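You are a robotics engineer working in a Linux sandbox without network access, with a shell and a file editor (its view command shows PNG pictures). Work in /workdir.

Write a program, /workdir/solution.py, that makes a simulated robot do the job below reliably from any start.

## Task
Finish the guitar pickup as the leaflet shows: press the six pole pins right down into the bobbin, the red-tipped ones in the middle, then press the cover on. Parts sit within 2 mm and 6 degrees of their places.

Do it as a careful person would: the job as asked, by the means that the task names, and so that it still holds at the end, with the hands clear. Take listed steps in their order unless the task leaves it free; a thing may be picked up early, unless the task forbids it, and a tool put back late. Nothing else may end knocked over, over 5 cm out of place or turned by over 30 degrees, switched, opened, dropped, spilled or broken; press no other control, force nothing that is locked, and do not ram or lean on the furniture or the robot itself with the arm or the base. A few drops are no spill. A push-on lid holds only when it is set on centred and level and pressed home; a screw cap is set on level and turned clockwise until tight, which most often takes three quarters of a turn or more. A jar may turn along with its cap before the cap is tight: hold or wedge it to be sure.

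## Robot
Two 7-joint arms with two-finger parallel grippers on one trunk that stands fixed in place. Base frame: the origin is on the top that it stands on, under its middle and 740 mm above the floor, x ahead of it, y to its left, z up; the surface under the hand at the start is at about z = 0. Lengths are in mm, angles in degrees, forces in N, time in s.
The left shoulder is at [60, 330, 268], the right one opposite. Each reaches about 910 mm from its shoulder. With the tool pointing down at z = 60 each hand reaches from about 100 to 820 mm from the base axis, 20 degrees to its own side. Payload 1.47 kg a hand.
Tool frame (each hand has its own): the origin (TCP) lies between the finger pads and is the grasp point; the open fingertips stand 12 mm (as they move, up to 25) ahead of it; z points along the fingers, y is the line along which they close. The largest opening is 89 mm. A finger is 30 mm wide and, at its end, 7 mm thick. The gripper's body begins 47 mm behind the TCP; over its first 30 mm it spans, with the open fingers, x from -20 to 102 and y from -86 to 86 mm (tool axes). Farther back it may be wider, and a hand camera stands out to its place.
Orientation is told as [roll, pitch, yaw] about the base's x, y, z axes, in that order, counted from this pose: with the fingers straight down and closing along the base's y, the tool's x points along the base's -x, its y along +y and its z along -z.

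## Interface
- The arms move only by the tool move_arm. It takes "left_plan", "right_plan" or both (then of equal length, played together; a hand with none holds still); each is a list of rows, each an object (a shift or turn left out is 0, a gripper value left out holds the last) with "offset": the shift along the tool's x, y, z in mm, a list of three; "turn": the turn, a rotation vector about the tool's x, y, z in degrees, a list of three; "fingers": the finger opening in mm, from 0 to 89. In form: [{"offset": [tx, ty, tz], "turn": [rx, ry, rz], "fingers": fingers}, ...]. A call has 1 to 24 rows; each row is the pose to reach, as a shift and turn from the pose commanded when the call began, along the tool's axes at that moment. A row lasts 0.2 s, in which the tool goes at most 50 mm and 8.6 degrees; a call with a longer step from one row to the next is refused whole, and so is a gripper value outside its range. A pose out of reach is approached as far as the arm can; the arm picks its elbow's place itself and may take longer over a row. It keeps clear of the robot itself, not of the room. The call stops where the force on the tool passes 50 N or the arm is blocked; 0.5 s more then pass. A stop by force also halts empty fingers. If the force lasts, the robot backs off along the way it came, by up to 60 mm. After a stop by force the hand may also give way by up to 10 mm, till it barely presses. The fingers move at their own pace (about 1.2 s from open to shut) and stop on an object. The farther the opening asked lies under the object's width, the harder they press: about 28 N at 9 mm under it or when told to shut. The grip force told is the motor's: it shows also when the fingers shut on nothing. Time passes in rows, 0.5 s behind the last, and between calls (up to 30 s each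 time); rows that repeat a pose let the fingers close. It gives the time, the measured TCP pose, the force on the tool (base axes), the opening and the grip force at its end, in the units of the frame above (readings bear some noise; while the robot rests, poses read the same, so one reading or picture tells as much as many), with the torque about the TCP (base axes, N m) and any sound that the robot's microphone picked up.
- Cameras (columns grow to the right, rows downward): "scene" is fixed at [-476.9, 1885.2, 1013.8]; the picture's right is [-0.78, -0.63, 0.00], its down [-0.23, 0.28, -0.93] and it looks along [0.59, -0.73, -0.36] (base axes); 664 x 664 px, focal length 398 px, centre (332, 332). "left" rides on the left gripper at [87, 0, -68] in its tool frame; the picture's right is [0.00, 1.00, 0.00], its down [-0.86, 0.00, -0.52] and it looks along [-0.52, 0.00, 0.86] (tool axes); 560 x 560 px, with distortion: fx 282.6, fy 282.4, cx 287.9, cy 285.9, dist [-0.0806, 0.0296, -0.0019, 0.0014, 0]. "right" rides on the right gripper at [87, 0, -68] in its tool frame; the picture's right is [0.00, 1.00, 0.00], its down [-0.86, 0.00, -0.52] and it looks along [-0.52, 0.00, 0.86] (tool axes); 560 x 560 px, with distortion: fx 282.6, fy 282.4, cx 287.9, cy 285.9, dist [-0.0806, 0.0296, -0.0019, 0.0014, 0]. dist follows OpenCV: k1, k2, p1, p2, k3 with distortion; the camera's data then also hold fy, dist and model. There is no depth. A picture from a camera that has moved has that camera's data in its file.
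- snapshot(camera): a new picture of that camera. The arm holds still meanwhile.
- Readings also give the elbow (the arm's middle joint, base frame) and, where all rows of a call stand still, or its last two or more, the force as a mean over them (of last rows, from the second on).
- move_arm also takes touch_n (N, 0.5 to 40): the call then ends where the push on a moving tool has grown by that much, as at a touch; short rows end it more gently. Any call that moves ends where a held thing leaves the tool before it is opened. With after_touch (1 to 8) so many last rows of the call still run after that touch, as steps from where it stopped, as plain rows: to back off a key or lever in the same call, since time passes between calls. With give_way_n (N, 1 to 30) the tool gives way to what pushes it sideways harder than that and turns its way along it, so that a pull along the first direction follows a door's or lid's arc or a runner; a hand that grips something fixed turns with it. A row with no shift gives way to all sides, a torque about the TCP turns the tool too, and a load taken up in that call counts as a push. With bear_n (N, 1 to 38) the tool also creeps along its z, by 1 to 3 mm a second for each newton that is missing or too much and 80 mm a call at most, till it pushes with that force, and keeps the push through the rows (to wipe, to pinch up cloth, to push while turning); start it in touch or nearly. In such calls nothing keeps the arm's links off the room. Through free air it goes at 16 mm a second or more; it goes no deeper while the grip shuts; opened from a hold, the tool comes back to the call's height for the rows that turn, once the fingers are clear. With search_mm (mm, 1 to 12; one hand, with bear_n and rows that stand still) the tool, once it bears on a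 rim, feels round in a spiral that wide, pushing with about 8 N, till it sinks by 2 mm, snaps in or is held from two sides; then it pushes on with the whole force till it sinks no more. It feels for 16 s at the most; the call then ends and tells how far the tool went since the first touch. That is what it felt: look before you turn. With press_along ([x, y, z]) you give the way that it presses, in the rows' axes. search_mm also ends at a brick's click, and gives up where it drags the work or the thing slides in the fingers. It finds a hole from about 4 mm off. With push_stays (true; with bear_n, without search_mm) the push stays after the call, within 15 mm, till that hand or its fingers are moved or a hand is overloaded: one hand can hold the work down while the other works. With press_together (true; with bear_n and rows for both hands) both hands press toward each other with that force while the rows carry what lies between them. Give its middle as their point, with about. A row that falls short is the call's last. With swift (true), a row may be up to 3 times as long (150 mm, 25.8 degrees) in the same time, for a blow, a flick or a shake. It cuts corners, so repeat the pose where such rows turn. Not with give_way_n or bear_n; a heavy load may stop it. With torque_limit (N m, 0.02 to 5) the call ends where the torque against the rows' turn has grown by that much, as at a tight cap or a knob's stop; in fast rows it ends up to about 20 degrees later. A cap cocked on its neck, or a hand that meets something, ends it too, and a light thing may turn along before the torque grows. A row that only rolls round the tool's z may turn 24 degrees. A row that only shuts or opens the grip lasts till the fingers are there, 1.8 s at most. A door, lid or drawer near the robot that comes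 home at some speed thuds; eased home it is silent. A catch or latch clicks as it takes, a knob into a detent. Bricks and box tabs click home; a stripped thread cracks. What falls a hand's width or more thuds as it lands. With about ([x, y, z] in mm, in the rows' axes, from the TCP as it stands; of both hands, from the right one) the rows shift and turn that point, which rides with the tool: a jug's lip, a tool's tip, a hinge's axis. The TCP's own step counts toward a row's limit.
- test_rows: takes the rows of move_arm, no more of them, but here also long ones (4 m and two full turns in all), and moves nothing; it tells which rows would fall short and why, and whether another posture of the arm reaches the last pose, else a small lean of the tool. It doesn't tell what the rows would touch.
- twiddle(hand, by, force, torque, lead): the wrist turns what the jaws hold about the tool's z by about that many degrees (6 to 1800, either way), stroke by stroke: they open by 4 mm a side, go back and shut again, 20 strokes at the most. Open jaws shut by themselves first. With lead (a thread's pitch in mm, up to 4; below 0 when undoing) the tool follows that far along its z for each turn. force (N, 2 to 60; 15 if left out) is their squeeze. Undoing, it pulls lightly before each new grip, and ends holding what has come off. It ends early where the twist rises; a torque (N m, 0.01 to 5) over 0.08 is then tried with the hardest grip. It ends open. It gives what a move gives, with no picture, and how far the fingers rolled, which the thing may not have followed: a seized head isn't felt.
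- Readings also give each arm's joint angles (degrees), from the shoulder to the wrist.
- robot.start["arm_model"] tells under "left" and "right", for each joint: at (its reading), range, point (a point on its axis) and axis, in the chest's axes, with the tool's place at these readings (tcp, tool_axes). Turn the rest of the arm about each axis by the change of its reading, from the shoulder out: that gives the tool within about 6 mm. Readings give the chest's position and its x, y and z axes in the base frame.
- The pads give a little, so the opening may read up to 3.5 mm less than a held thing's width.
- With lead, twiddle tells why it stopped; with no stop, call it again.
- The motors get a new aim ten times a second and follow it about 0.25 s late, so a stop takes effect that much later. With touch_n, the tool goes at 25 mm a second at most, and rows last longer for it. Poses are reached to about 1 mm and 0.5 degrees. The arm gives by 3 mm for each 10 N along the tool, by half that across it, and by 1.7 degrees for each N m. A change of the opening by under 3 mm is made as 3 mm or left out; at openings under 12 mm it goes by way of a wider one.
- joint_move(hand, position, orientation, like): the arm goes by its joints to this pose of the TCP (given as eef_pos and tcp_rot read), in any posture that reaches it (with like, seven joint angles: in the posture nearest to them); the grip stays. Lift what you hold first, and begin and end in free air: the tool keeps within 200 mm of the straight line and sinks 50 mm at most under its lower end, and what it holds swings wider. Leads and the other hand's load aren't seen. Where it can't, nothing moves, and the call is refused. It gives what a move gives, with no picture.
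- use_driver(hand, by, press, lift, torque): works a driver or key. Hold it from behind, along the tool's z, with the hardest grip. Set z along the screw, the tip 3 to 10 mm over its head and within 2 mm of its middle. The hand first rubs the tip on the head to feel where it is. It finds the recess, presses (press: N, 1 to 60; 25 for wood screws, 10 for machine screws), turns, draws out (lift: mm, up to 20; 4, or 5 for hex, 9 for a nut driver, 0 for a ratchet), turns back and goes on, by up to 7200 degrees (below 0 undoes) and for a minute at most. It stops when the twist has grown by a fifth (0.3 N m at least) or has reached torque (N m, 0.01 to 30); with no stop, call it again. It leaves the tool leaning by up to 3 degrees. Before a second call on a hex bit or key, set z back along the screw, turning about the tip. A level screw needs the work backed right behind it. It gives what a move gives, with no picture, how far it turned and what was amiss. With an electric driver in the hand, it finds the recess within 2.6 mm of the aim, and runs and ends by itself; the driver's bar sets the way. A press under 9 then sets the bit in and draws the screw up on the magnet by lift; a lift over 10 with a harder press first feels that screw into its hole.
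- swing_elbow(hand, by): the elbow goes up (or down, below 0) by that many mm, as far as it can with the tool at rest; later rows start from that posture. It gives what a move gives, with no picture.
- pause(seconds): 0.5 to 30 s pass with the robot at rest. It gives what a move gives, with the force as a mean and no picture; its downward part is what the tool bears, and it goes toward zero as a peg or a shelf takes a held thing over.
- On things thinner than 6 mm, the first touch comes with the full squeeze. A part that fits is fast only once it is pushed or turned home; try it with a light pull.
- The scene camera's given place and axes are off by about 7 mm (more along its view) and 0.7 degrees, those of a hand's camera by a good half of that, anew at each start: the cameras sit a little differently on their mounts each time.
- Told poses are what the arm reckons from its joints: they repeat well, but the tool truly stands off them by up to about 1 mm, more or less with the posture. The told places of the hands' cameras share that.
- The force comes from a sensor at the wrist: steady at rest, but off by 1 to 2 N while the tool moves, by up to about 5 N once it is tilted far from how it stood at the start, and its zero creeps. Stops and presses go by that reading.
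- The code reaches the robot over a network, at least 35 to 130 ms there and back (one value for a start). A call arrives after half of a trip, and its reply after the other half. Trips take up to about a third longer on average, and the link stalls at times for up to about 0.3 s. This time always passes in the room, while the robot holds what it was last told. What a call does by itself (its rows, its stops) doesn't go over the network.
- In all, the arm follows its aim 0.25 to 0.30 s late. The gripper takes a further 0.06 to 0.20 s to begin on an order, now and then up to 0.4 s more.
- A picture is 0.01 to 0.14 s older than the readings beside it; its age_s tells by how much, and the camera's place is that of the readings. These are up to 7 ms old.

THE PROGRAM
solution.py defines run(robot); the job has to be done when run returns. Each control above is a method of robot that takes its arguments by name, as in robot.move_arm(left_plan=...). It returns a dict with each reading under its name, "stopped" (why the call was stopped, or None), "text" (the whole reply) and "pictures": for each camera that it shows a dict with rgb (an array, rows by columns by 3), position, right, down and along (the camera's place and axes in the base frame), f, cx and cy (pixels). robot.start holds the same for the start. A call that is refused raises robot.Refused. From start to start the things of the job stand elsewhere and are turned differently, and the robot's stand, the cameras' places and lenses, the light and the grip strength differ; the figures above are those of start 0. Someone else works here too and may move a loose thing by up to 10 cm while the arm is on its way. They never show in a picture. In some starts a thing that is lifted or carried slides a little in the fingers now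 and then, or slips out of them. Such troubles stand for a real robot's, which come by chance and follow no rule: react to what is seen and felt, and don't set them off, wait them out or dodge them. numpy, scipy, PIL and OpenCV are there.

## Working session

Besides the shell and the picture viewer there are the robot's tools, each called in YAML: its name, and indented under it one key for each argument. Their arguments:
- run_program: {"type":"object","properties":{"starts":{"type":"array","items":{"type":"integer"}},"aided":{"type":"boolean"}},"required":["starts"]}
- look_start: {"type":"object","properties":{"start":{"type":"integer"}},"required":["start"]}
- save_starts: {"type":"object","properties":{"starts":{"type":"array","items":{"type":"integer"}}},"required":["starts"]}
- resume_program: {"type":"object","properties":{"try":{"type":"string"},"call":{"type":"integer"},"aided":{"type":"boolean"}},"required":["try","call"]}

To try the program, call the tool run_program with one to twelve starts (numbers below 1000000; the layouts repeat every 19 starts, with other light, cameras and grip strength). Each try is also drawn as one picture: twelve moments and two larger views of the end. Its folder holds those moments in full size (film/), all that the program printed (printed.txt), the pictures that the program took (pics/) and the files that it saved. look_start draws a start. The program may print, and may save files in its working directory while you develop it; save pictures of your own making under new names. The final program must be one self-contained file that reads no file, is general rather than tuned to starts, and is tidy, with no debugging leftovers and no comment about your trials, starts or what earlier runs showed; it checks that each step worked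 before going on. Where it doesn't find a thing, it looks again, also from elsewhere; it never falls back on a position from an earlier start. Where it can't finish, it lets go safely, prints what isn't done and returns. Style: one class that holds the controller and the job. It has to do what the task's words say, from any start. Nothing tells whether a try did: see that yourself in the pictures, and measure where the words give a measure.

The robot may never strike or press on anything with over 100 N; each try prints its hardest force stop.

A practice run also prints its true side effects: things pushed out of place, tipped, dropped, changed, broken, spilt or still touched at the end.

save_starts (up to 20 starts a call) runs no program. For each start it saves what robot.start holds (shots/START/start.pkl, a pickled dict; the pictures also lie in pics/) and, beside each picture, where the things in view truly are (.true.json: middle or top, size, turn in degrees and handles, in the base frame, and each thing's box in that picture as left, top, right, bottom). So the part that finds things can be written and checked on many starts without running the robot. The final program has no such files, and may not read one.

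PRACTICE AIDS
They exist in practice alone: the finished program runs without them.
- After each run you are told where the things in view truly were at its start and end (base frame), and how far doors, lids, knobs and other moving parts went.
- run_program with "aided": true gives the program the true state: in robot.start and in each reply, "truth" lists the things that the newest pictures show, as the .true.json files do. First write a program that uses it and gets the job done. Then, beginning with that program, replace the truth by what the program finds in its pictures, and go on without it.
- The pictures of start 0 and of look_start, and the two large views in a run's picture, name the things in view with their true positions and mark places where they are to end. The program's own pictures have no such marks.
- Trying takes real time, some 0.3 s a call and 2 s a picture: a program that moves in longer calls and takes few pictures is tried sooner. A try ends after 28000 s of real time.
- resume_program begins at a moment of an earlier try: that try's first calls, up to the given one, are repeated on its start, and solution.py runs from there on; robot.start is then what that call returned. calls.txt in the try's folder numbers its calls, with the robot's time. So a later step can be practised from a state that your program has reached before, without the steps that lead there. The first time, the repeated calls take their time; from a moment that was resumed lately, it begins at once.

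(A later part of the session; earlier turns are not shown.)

View /workdir/pics/m_a.png

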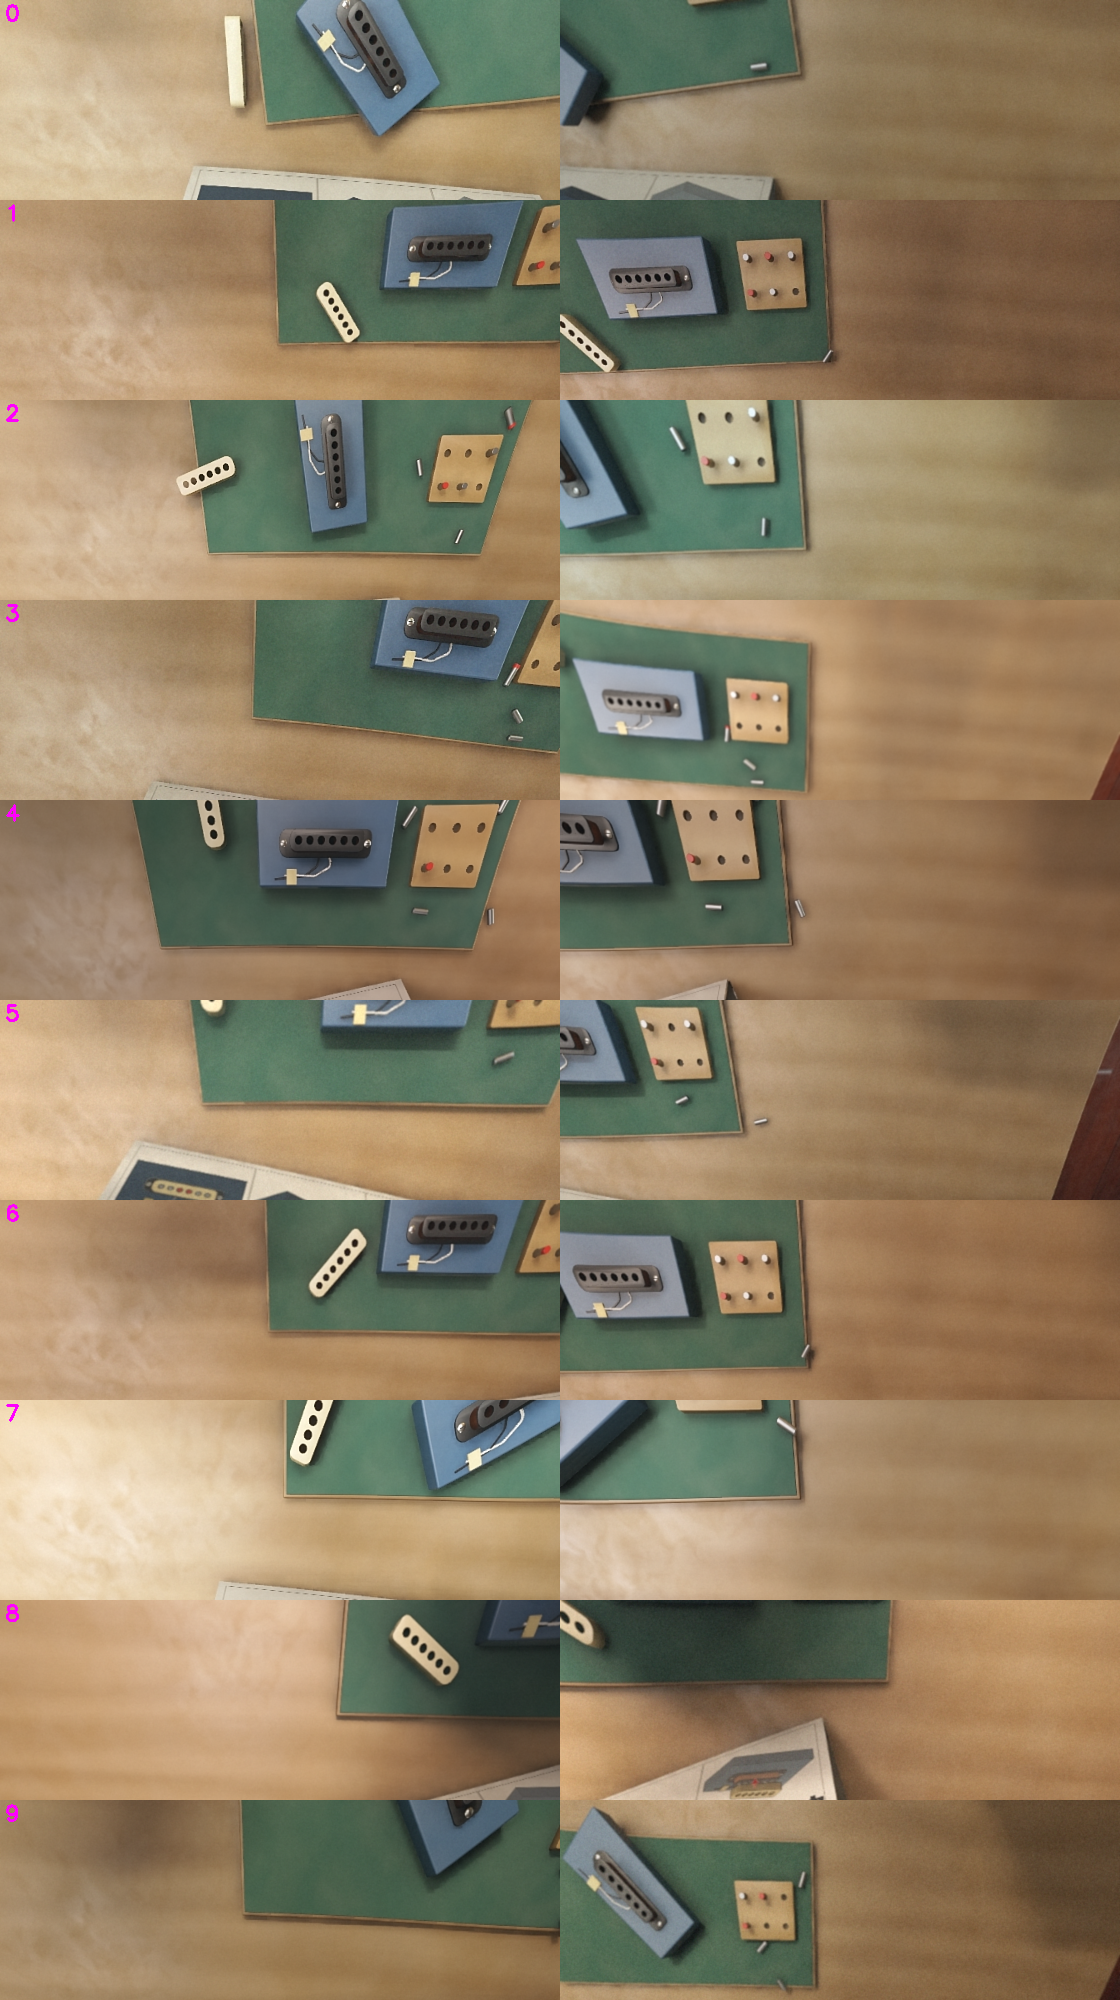

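View /workdir/pics/m_b.png

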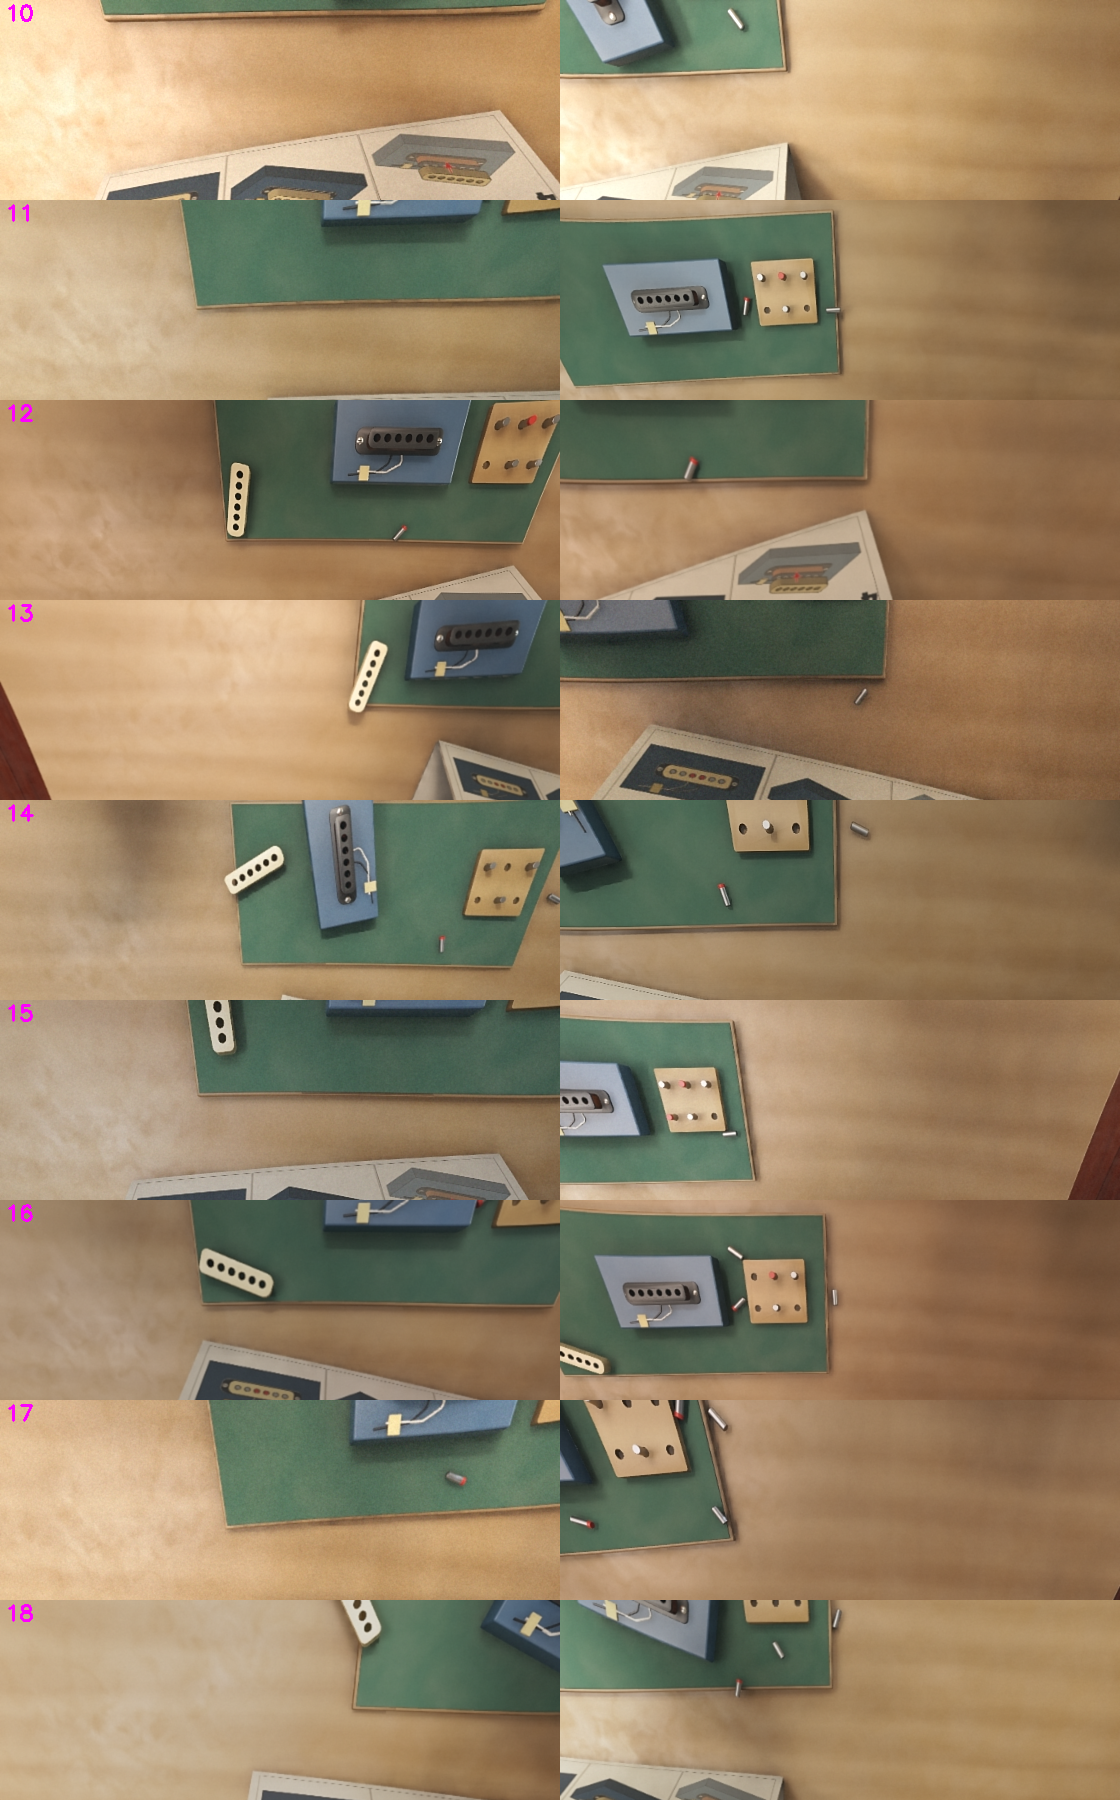

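View /workdir/pics/m_s.png

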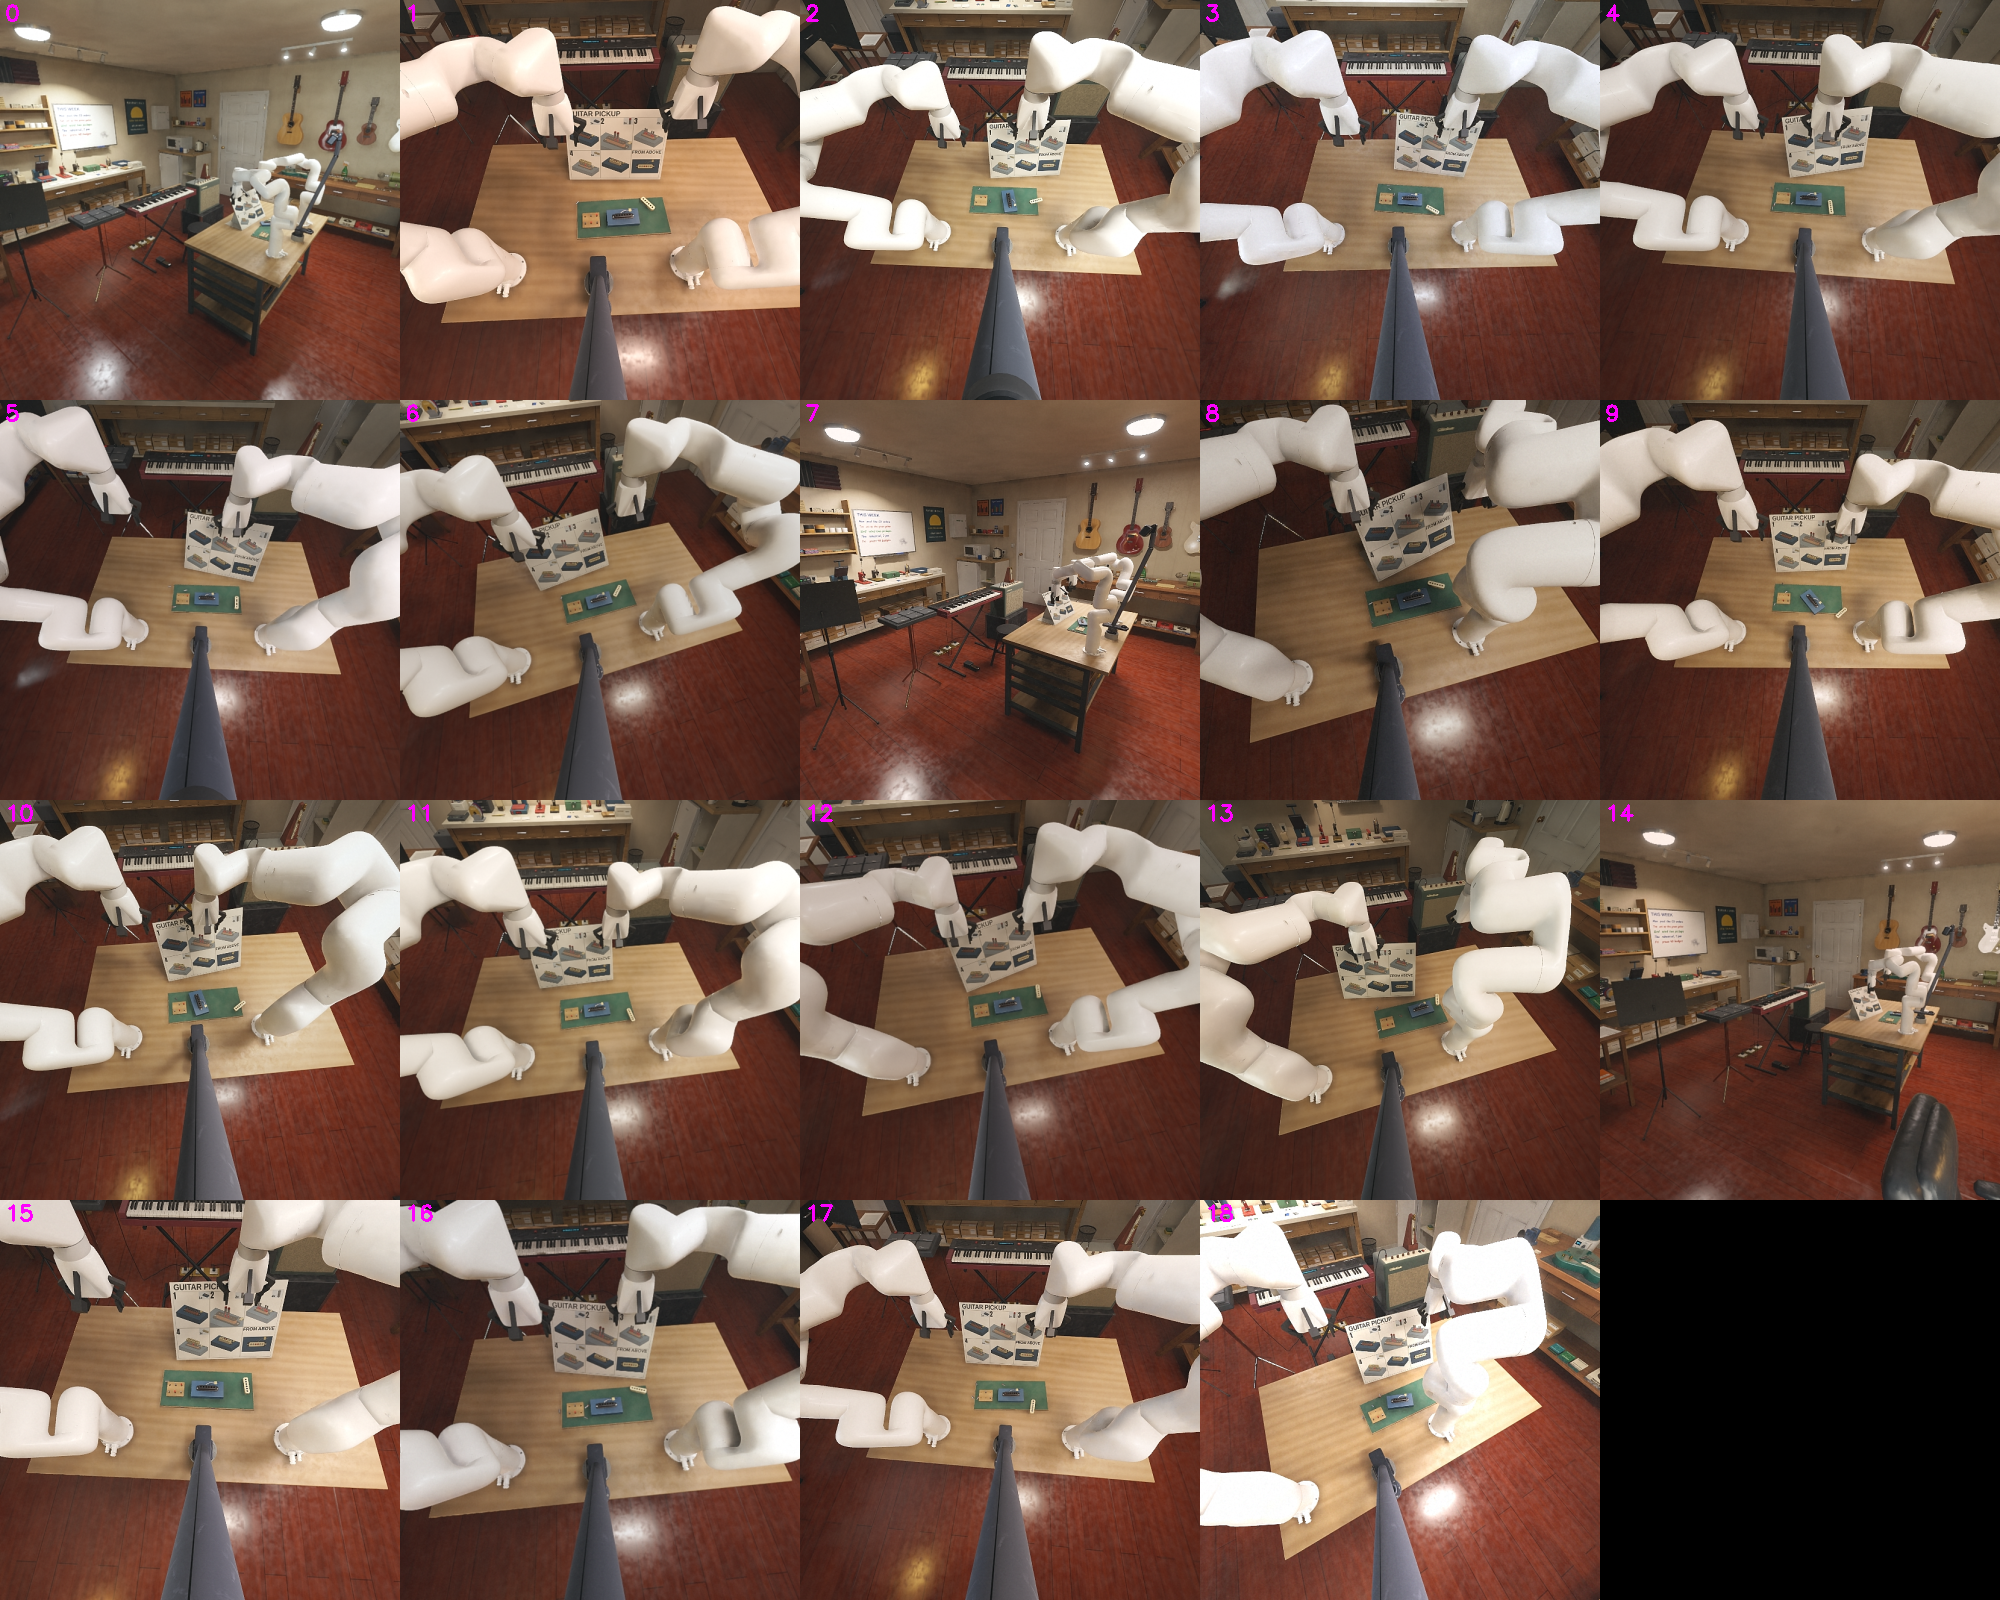

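```bash
mkdir -p /workdir/dev; cd /workdir/dev; cat > lib0.py <<'E'
import numpy as np, cv2, pickle, time
from scipy.spatial.transform import Rotation as Rot
R0=np.diag([-1.,1,-1])
def rpy(r,p,y): return Rot.from_euler('xyz',[r,p,y],degrees=True).as_matrix()@R0
def ori(yaw=0,tilt=0,roll=0):
    return Rot.from_euler('z',yaw,degrees=True).as_matrix()@R0@Rot.from_euler('y',tilt,degrees=True).as_matrix()@Rot.from_euler('x',roll,degrees=True).as_matrix()
CAM=np.array([87.,0,-68])
class B:
    def __init__(s,robot):
        s.r=robot; s.last=robot.start; s.log=[]; s.n=0
    def pose(s,h): return np.array(s.last[h+'_eef_pos']), rpy(*s.last[h+'_tcp_rot'])
    def show(s,h,tag=''):
        l=s.last
        print(tag,'t',l['t'],h,l[h+'_eef_pos'],l[h+'_tcp_rot'],'F',l[h+'_contact_force'],'T',l[h+'_wrist_torque'],'op',l[h+'_opening'],l[h+'_gripper_force'],'J',l[h+'_joint angles'],'stop',l['stopped'],list(l.get('pictures',{}).keys()))
    def rows(s,h,p,R,fingers=None,step=40,astep=7.5,hold=0):
        p0,Ra=s.pose(h)
        if R is None: R=Ra
        d=Ra.T@(np.array(p,float)-p0); w=Rot.from_matrix(Ra.T@R).as_rotvec(degrees=True)
        n=int(max(1,np.ceil(np.linalg.norm(d)/step),np.ceil(np.linalg.norm(w)/astep)))
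        return n,d,w
    def go(s,h,p,R=None,fingers=None,step=40,astep=7.5,hold=1,quiet=False,**kw):
        while True:
            n,d,w=s.rows(h,p,R,fingers,step,astep)
            m=min(n,24-hold)
            rows=[{'offset':(d*(i+1)/n).tolist(),'turn':(w*(i+1)/n).tolist()} for i in range(m)]
            if fingers is not None: rows[0]['fingers']=fingers
            if m==n: rows+= [dict(rows[-1]) for _ in range(hold)]
            s.last=s.r.move_arm(**{h+'_plan':rows},**kw)
            if m==n or s.last['stopped']: break
        if not quiet: s.show(h,'go '+str(np.round(p,1)))
        return s.last
    def rel(s,h,rows,**kw):
        s.last=s.r.move_arm(**{h+'_plan':rows},**kw); s.show(h,'rel'); return s.last
    def grip(s,h,f):
        s.last=s.r.move_arm(**{h+'_plan':[{'fingers':f}]}); s.show(h,'grip %s'%f); return s.last
    def snap(s,c,name):
        o=s.r.snapshot(camera=c)
        p=o['pictures'][c]
        cv2.imwrite(name+'.png',np.ascontiguousarray(p['rgb'][:,:,::-1]))
        pickle.dump({'pic':dict(p),'read':{k:v for k,v in s.last.items() if k!='pictures'},'truth':o.get('truth')},open(name+'.pkl','wb'))
        return o
    def look(s,h,target,dist,yaw=0,tilt=0,roll=0,fingers=None):
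        R=ori(yaw,tilt,roll); al=R@np.array([-0.516,0,0.8566])
        p=np.array(target)-al*dist-R@CAM
        return s.go(h,p,R,fingers)
E
cat > e1.py <<'E'
def run(robot):
    b=B(robot)
    print([m for m in dir(robot) if not m.startswith('_')])
    t=time.time()
    b.go('right',[300,-380,300],ori(0))
    print('real',time.time()-t, b.last['text'], b.last.keys(), type(b.last['pictures']))
    b.go('left',[330,-90,200],ori(0,-25))
    o=b.snap('left','a_leaf'); print(o['text'],o.keys())
    b.go('left',[260,-100,150],ori(0,0))
    b.snap('left','a1')
    b.go('left',[260,-106,85],ori(0,0))
    b.snap('left','a2')
    b.look('left',[248,-106,47],150,0,25)
    b.snap('left','a3')
    b.look('left',[248,-106,47],150,0,-30)
    b.snap('left','a4')
    b.go('left',[260,20,85],ori(0,0))
    b.snap('left','a5')
    b.grip('left',0)
    b.snap('left','a6')
    b.go('left',[310,0,60],ori(0,0))
    b.go('left',[310,0,20],ori(0,0),touch_n=3,step=2)
    print(b.last['text'])
    b.snap('left','a7')
    for f in (12,20,30,50,89):
        b.go('left',[310,0,50],ori(0,0),fingers=f)
        b.grip('left',f)
        b.go('left',[310,0,15],ori(0,0),touch_n=3,step=2)
    b.go('left',[310,0,150],ori(0,0))
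E
cat lib0.py e1.py > ../solution.py
```

```text
(no output)
```

run_program:
  starts: [1]
  aided: true

```text
start 1: the program ran to its end; ended at 45 s after 34 calls; force stops 0; side effects: none; picture: runs/003_start1/film.png
truly, at the start (base frame, mm): clamped pickup bobbin middle [248.0, -106.0, 29.0], turned -88.0 degrees; plain pole pin middle [228.0, 47.0, 22.0], turned -88.0 degrees; plain pole pin middle [229.0, -1.0, 22.0], turned -88.0 degrees; red-tipped pole pin middle [228.0, 23.0, 23.0], turned -88.0 degrees; red-tipped pole pin middle [261.0, 0.0, 23.0], turned -88.0 degrees; plain pole pin middle [329.0, 82.0, 13.0], turned -127.0 degrees; plain pole pin middle [260.0, 24.0, 22.0], turned -88.0 degrees; cream pickup cover middle [310.0, -219.0, 17.0], turned -142.0 degrees; pickup leaflet middle [547.0, -94.0, 133.0], turned -92.0 degrees; pickup board middle [258.0, -106.0, 9.0], turned -88.0 degrees
truly, at the end (base frame, mm): clamped pickup bobbin middle [248.0, -106.0, 29.0], turned -88.0 degrees; plain pole pin middle [228.0, 47.0, 22.0], turned -88.0 degrees; plain pole pin middle [229.0, -1.0, 22.0], turned -88.0 degrees; red-tipped pole pin middle [228.0, 23.0, 23.0], turned -88.0 degrees; red-tipped pole pin middle [261.0, 0.0, 23.0], turned -88.0 degrees; plain pole pin middle [329.0, 82.0, 13.0], turned -127.0 degrees; plain pole pin middle [260.0, 24.0, 22.0], turned -88.0 degrees; cream pickup cover middle [310.0, -219.0, 17.0], turned -142.0 degrees; pickup board middle [258.0, -106.0, 9.0], turned -88.0 degrees; pickup leaflet middle [547.0, -94.0, 133.0], turned -92.0 degrees
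0.2, -0.2, 0.2] F [0.0, 0.3, 0.8] T [-0.01, -0.02, 0.01] op 19.9 0.2 J [54.4, 10.9, -1.4, 140.6, 0.0, 28.6, -126.7] stop stopped in row 10 (left hand): the force on the tool changed by as much as was asked; the commanded pose now lies on the row's line, as far along as the tool got []
go [310   0  50] t 29.5 left [310.2, 0.8, 49.6] [-0.3, -0.2, 0.2] F [0.1, 0.0, -0.2] T [0.0, 0.01, 0.0] op 30.0 0.1 J [54.0, 8.3, -1.2, 140.9, 0.4, 30.5, -127.3] stop None []
grip 30 t 30.3 left [310.1, 0.7, 49.5] [-0.2, -0.1, 0.2] F [0.2, -0.2, -0.2] T [0.02, 0.03, 0.0] op 30.0 0.1 J [54.0, 8.3, -1.2, 140.9, 0.4, 30.5, -127.3] stop None []
go [310   0  15] t 32.8 left [309.9, 0.2, 34.8] [-0.2, -0.1, 0.2] F [0.3, -0.3, 0.3] T [0.07, 0.05, 0.0] op 30.0 0.5 J [53.8, 10.7, -0.9, 141.0, 0.4, 28.1, -127.3] stop stopped in row 10 (left hand): the force on the tool changed by as much as was asked; the commanded pose now lies on the row's line, as far along as the tool got []
go [310   0  50] t 33.8 left [310.1, -0.2, 50.0] [0.4, 0.4, -0.1] F [0.0, -0.4, -0.1] T [0.06, 0.0, 0.0] op 49.9 0.2 J [53.5, 8.7, -0.7, 140.0, 0.4, 31.9, -127.6] stop None []
grip 50 t 34.5 left [310.1, -0.3, 49.9] [0.4, 0.4, -0.1] F [-0.1, -0.2, 0.0] T [0.03, -0.01, 0.0] op 49.9 0.1 J [53.6, 8.7, -0.7, 139.9, 0.4, 31.9, -127.6] stop None []
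go [310   0  15] t 37.3 left [309.7, -0.3, 32.7] [-0.1, 0.0, -0.1] F [-0.3, -0.2, 0.5] T [0.06, 0.0, 0.01] op 49.9 0.1 J [53.3, 11.2, -0.4, 140.8, 0.2, 27.9, -127.4] stop stopped in row 11 (left hand): the force on the tool changed by as much as was asked; the commanded pose now lies on the row's line, as far along as the tool got []
go [310   0  50] t 38.3 left [310.5, 0.2, 49.7] [-0.1, -0.1, -0.1] F [0.3, -0.1, -0.1] T [0.02, 0.03, 0.0] op 88.8 0.3 J [53.1, 8.4, -0.3, 140.6, 0.1, 30.8, -127.4] stop None []
grip 89 t 39.0 left [310.5, 0.3, 49.7] [-0.1, -0.1, -0.1] F [0.2, -0.1, -0.1] T [0.01, 0.02, 0.0] op 88.8 0.1 J [53.1, 8.4, -0.3, 140.6, 0.1, 30.8, -127.4] stop None []
go [310   0  15] t 42.9 left [309.9, 0.3, 22.3] [0.0, 0.0, -0.1] F [0.1, 0.0, 0.7] T [0.03, 0.01, 0.0] op 88.8 0.1 J [52.8, 12.9, 0.1, 140.8, -0.1, 26.2, -127.2] stop stopped in row 17 (left hand): the force on the tool changed by as much as was asked; the commanded pose now lies on the row's line, as far along as the tool got []
go [310   0 150] t 44.6 left [309.6, -0.8, 150.1] [0.2, 0.2, -0.1] F [0.1, -0.4, 0.3] T [0.05, 0.01, 0.0] op 88.8 0.1 J [51.5, -4.3, 1.4, 135.4, 0.2, 49.1, -127.3] stop None []
```

```bash
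cd /workdir/runs/003_start1; ls . pics film; head -c 5500 printed.txt | cut -c1-330; cat calls.txt | head -8 | cut -c1-200
```

```text
.:
a1.pkl
a1.png
a2.pkl
a2.png
a3.pkl
a3.png
a4.pkl
a4.png
a5.pkl
a5.png
a6.pkl
a6.png
a7.pkl
a7.png
a_leaf.pkl
a_leaf.png
calls.txt
film
film.png
pics
printed.txt
solution.py

film:
00_0s.png
01_6s.png
02_11s.png
03_11s.png
04_16s.png
05_22s.png
06_29s.png
07_34s.png
08_39s.png
09_39s.png
10_45s.png
11_45s.png

pics:
000_left.json
000_left.png
000_right.json
000_right.png
000_scene.json
000_scene.png
003_left.json
003_left.png
006_left.json
006_left.png
008_left.json
008_left.png
010_left.json
010_left.png
013_left.json
013_left.png
015_left.json
015_left.png
017_left.json
017_left.png
021_left.json
021_left.png
['Refused', 'start']
go [ 300 -380  300] t 1.9 right [299.3, -379.7, 299.4] [0.0, 0.2, 0.0] F [0.1, -0.1, -0.1] T [0.02, 0.01, 0.0] op 88.8 0.2 J [65.7, -75.1, -38.0, 138.8, -38.6, 108.1, -139.5] stop None []
real 1.5492873191833496 t: 1.9
left_eef_pos: [377.4, 104.9, 325.7]
left_tcp_rot: [0.0, 0.0, 0.1]
left_contact_force: [0.1, 0.1, 0.2]
left_wrist_torque: [-0.01, 0.02, 0.0]
left_opening: 88.8
left_gripper_force: 0.0
left_joint angles: [49.7, -17.9, -12.2, 118.7, -3.8, 78.9, -141.1]
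left_elbow: [41.9, 369.1, 562.9]
right_eef_pos: [299.3, -379.7, 299.4]
right_tcp_rot: [0.0, 0.2, 0.0]
right_contact_force: [0.1, -0.1, -0.1]
right_wrist_torque: [0.02, 0.01, 0.0]
right_opening: 88.8
right_gripper_force: 0.2
right_joint angles: [65.7, -75.1, -38.0, 138.8, -38.6, 108.1, -139.5]
right_elbow: [-23.1, -591.9, 383.0]
right joints allow a turn about the tool's z of: [360.0, -80.0]
chest position: [-0.0, -0.0, 267.9]
chest axes: [[1.0, -0.0001, 0.0], [0.0001, 1.0, 0.0], [0.0, 0.0, 1.0]]
head pan, tilt: [-2.1, 60.9] dict_keys(['stopped', 'text', 't', 'left_eef_pos', 'left_tcp_rot', 'left_contact_force', 'left_wrist_torque', 'left_opening', 'left_gripper_force', 'left_joint angles', 'left_elbow', 'right_eef_pos', 'right_tcp_rot', 'right_contact_force', 'right_wrist_torque', 'right_opening', 'right_gripper_force',
go [330 -90 200] t 3.9 left [329.7, -90.0, 199.4] [-0.1, -25.1, -0.1] F [0.3, -0.3, -0.7] T [0.04, -0.02, 0.02] op 88.8 0.0 J [55.6, 0.9, 9.5, 125.3, -31.7, 47.2, -94.5] stop None []
taken dict_keys(['stopped', 'text', 'taken', 'truth', 'pictures'])
go [ 260 -100  150] t 5.6 left [260.2, -99.5, 150.3] [0.2, 0.1, -0.1] F [0.0, -0.2, -0.2] T [0.03, 0.0, -0.01] op 88.8 0.1 J [53.7, 6.5, 11.5, 122.8, -1.6, 51.1, -113.9] stop None []
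go [ 260 -106   85] t 6.9 left [259.3, -106.7, 84.9] [0.2, 0.1, -0.1] F [0.3, 0.0, -0.2] T [0.0, 0.04, 0.0] op 88.8 0.0 J [54.0, 14.3, 11.7, 125.0, -4.3, 41.4, -111.6] stop None []
go [ 282.3 -106.    97.8] t 8.6 left [282.9, -105.9, 98.4] [-0.7, 25.0, 0.1] F [0.0, -0.2, 0.0] T [0.03, -0.01, -0.02] op 88.8 0.1 J [43.4, 23.7, 12.1, 108.9, 17.9, 63.2, -134.8] stop None []
go [ 226.1 -106.   104.2] t 11.1 left [226.1, -105.6, 103.5] [0.7, -30.0, -0.4] F [0.2, -0.4, -0.4] T [0.05, -0.01, 0.02] op 88.8 0.0 J [71.0, 9.2, 8.5, 131.4, -46.9, 44.6, -65.1] stop None []
go [260  20  85] t 13.0 left [259.3, 20.1, 84.6] [-0.4, 0.1, -0.2] F [0.3, -0.4, 0.0] T [0.05, 0.05, 0.0] op 88.8 0.0 J [58.1, -4.6, -1.0, 149.0, 0.5, 35.3, -123.5] stop None []
grip 0 t 15.1 left [259.2, 19.8, 84.5] [-0.4, 0.1, -0.2] F [0.2, -0.4, -0.1] T [0.06, 0.03, -0.01] op 0.0 23.1 J [58.1, -4.5, -0.9, 148.9, 0.4, 35.3, -123.4] stop None []
go [310   0  60] t 16.3 left [310.8, -0.2, 59.8] [0.3, -0.2, 0.2] F [0.1, -0.5, -0.2] T [0.07, 0.01, 0.0] op 0.0 22.6 J [55.6, 7.1, -2.7, 140.1, 0.1, 33.0, -126.9] stop None []
go [310   0  20] t 19.9 left [309.4, 0.2, 34.3] [0.2, -0.2, 0.2] F [0.0, 0.1, 0.4] T [0.03, 0.04, 0.0] op 0.0 22.5 J [55.2, 10.9, -2.2, 140.7, 0.3, 28.5, -127.0] stop stopped in row 15 (left hand): the force on the tool changed by as much as was asked; the commanded pose now lies on the row's line, as far along as the tool got [
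t: 19.9
left_eef_pos: [309.4, 0.2, 34.3]
left_tcp_rot: [0.2, -0.2, 0.2]
left_contact_force: [0.0, 0.1, 0.4]
left_wrist_torque: [0.03, 0.04, 0.0]
left_opening: 0.0
left_gripper_force: 22.5
left_joint angles: [55.2, 10.9, -2.2, 140.7, 0.3, 28.5, -127.0]
left_elbow: [123.0, 243.1, 546.2]
right_eef_pos: [299.4, -379.7, 299.4]
right_tcp_rot: [0.0, 0.3, 0.1]
right_contact_force: [0.1, 0.0, 0.0]
right_wrist_torque: [0.01, 0.02, 0.01]
right_opening: 88.8
right_gripper_force: 0.1
right_joint angles: [65.8, -75.1, -38.0, 138.7, -38.6, 108.1, -139.5]
right_elbow: [-22.0, -592.0, 384.1]
left joints allow a turn about the tool's z of: [50.0, -350.0]
chest position: [-0.0, -0.0, 267.9]
chest axes: [[1.0, 0.0, 0.0], [0.0, 1.0, 0.0], [0.0, 0.0, 1.0]]
head pan, tilt: [-2.1, 60.9]
stopped in row 15 (left hand): the force on the tool changed by as much as was asked; the commanded pose now lies on the row's line, as far along as the tool got
go [310   0  50] t 21.0 left [311.0, 0.6, 49.6] [-0.3, 0.3, -0.3] F [-0.1, -0.1, -0.3] T [0.01, -0.02, -0.01] op 12.0 0.0 J [54.3, 8.5, -1.7, 140.5, 1.4, 31.0, -128.8] stop None []
grip 12 t 21.8 left [311.2, 0.5, 49.6] [-0.3, 0.3, -0.3] F [0.1, -0.3, -0.3] T [0.04, 0.01, -0.01] op 12.0 0.0 J [54.4, 8.5, -1.7, 140.5, 1.3, 31.0, -128.8] stop None []
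go [310   0  15] t 24.3 left [310.4, -0.0, 35.0] [-0.3, 0.3, -0.3] F [-0.4, 0.1, 0.8] T [0.02, -0.04, 0.01] op 12.0 0.1 J [54.2, 10.8, -1.4, 140.7, 1.4, 28.5, -128.7] stop stopped in row 10 (left hand): the force on the tool changed by as much as was asked; the commanded pose now lies on the row's line, as far along as the tool 
go [310   0  50] t 25.3 left [309.5, 0.6, 50.3] [0.2, -0.2, 0.2] F [0.0, -0.3, -0.5] T [0.04, -0.01, 0.0] op 19.9 0.0 J [54.7, 8.3, -1.7, 140.6, -0.1, 31.1, -126.7] stop None []
grip 20 t 26.0 left [309.6, 0.5, 50.2] [0.2, -0.2, 0.2] F [-0.1, -0.3, -0.7] T [0.04, -0.01, 0.0] op 19.9 0.1 J [54.7, 8.3, -1.7, 140.6, -0.1, 31.1, -126.7] stop None []
go [310   0  15] t 28.5 left [309.9, -0.6, 35.2] [0.2, -0.2, 0.2] F [0.0, 0.3, 0.8] T [-0.01, -0.02, 0.01] op 19.9 0.2 J [54.4, 10.9, -1.4, 140.6, 0.0, 28.6, -126.7] stop sto
1 1.9 s move_arm
2 3.9 s move_arm
3 4.0 s snapshot
4 5.6 s move_arm
5 5.7 s snapshot
6 6.9 s move_arm
7 7.0 s snapshot
8 8.6 s move_arm
```

```bash
cd /workdir/dev; cat > mo.py <<'E'
import sys,cv2,numpy as np
# usage: mo.py out cols scale crop(x0,y0,x1,y1 or -) files...
out,cols,sc,crop=sys.argv[1],int(sys.argv[2]),float(sys.argv[3]),sys.argv[4]
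ims=[]
for f in sys.argv[5:]:
    im=cv2.imread(f)
    if crop!='-':
        x0,y0,x1,y1=map(int,crop.split(',')); im=im[y0:y1,x0:x1]
    im=cv2.resize(im,None,fx=sc,fy=sc,interpolation=cv2.INTER_CUBIC if sc>1 else cv2.INTER_AREA)
    if ims and im.shape!=ims[0].shape: im=cv2.resize(im,ims[0].shape[1::-1])
    cv2.putText(im,f.split('/')[-1][:-4],(4,14),0,0.45,(255,0,255),1); ims.append(im)
while len(ims)%cols: ims.append(ims[0]*0)
cv2.imwrite('/workdir/pics/'+out+'.png',np.vstack([np.hstack(ims[i:i+cols]) for i in range(0,len(ims),cols)]))
E
R=../runs/003_start1; python3 mo.py t1 3 1 - $R/a1.png $R/a2.png $R/a3.png $R/a4.png $R/a5.png $R/a6.png; python3 -c "
import cv2
im=cv2.imread('$R/a_leaf.png')[::-1,::-1]; cv2.imwrite('../pics/t2.png',cv2.resize(im,None,fx=2,fy=2,interpolation=cv2.INTER_CUBIC))"
```

```text
(no output)
```

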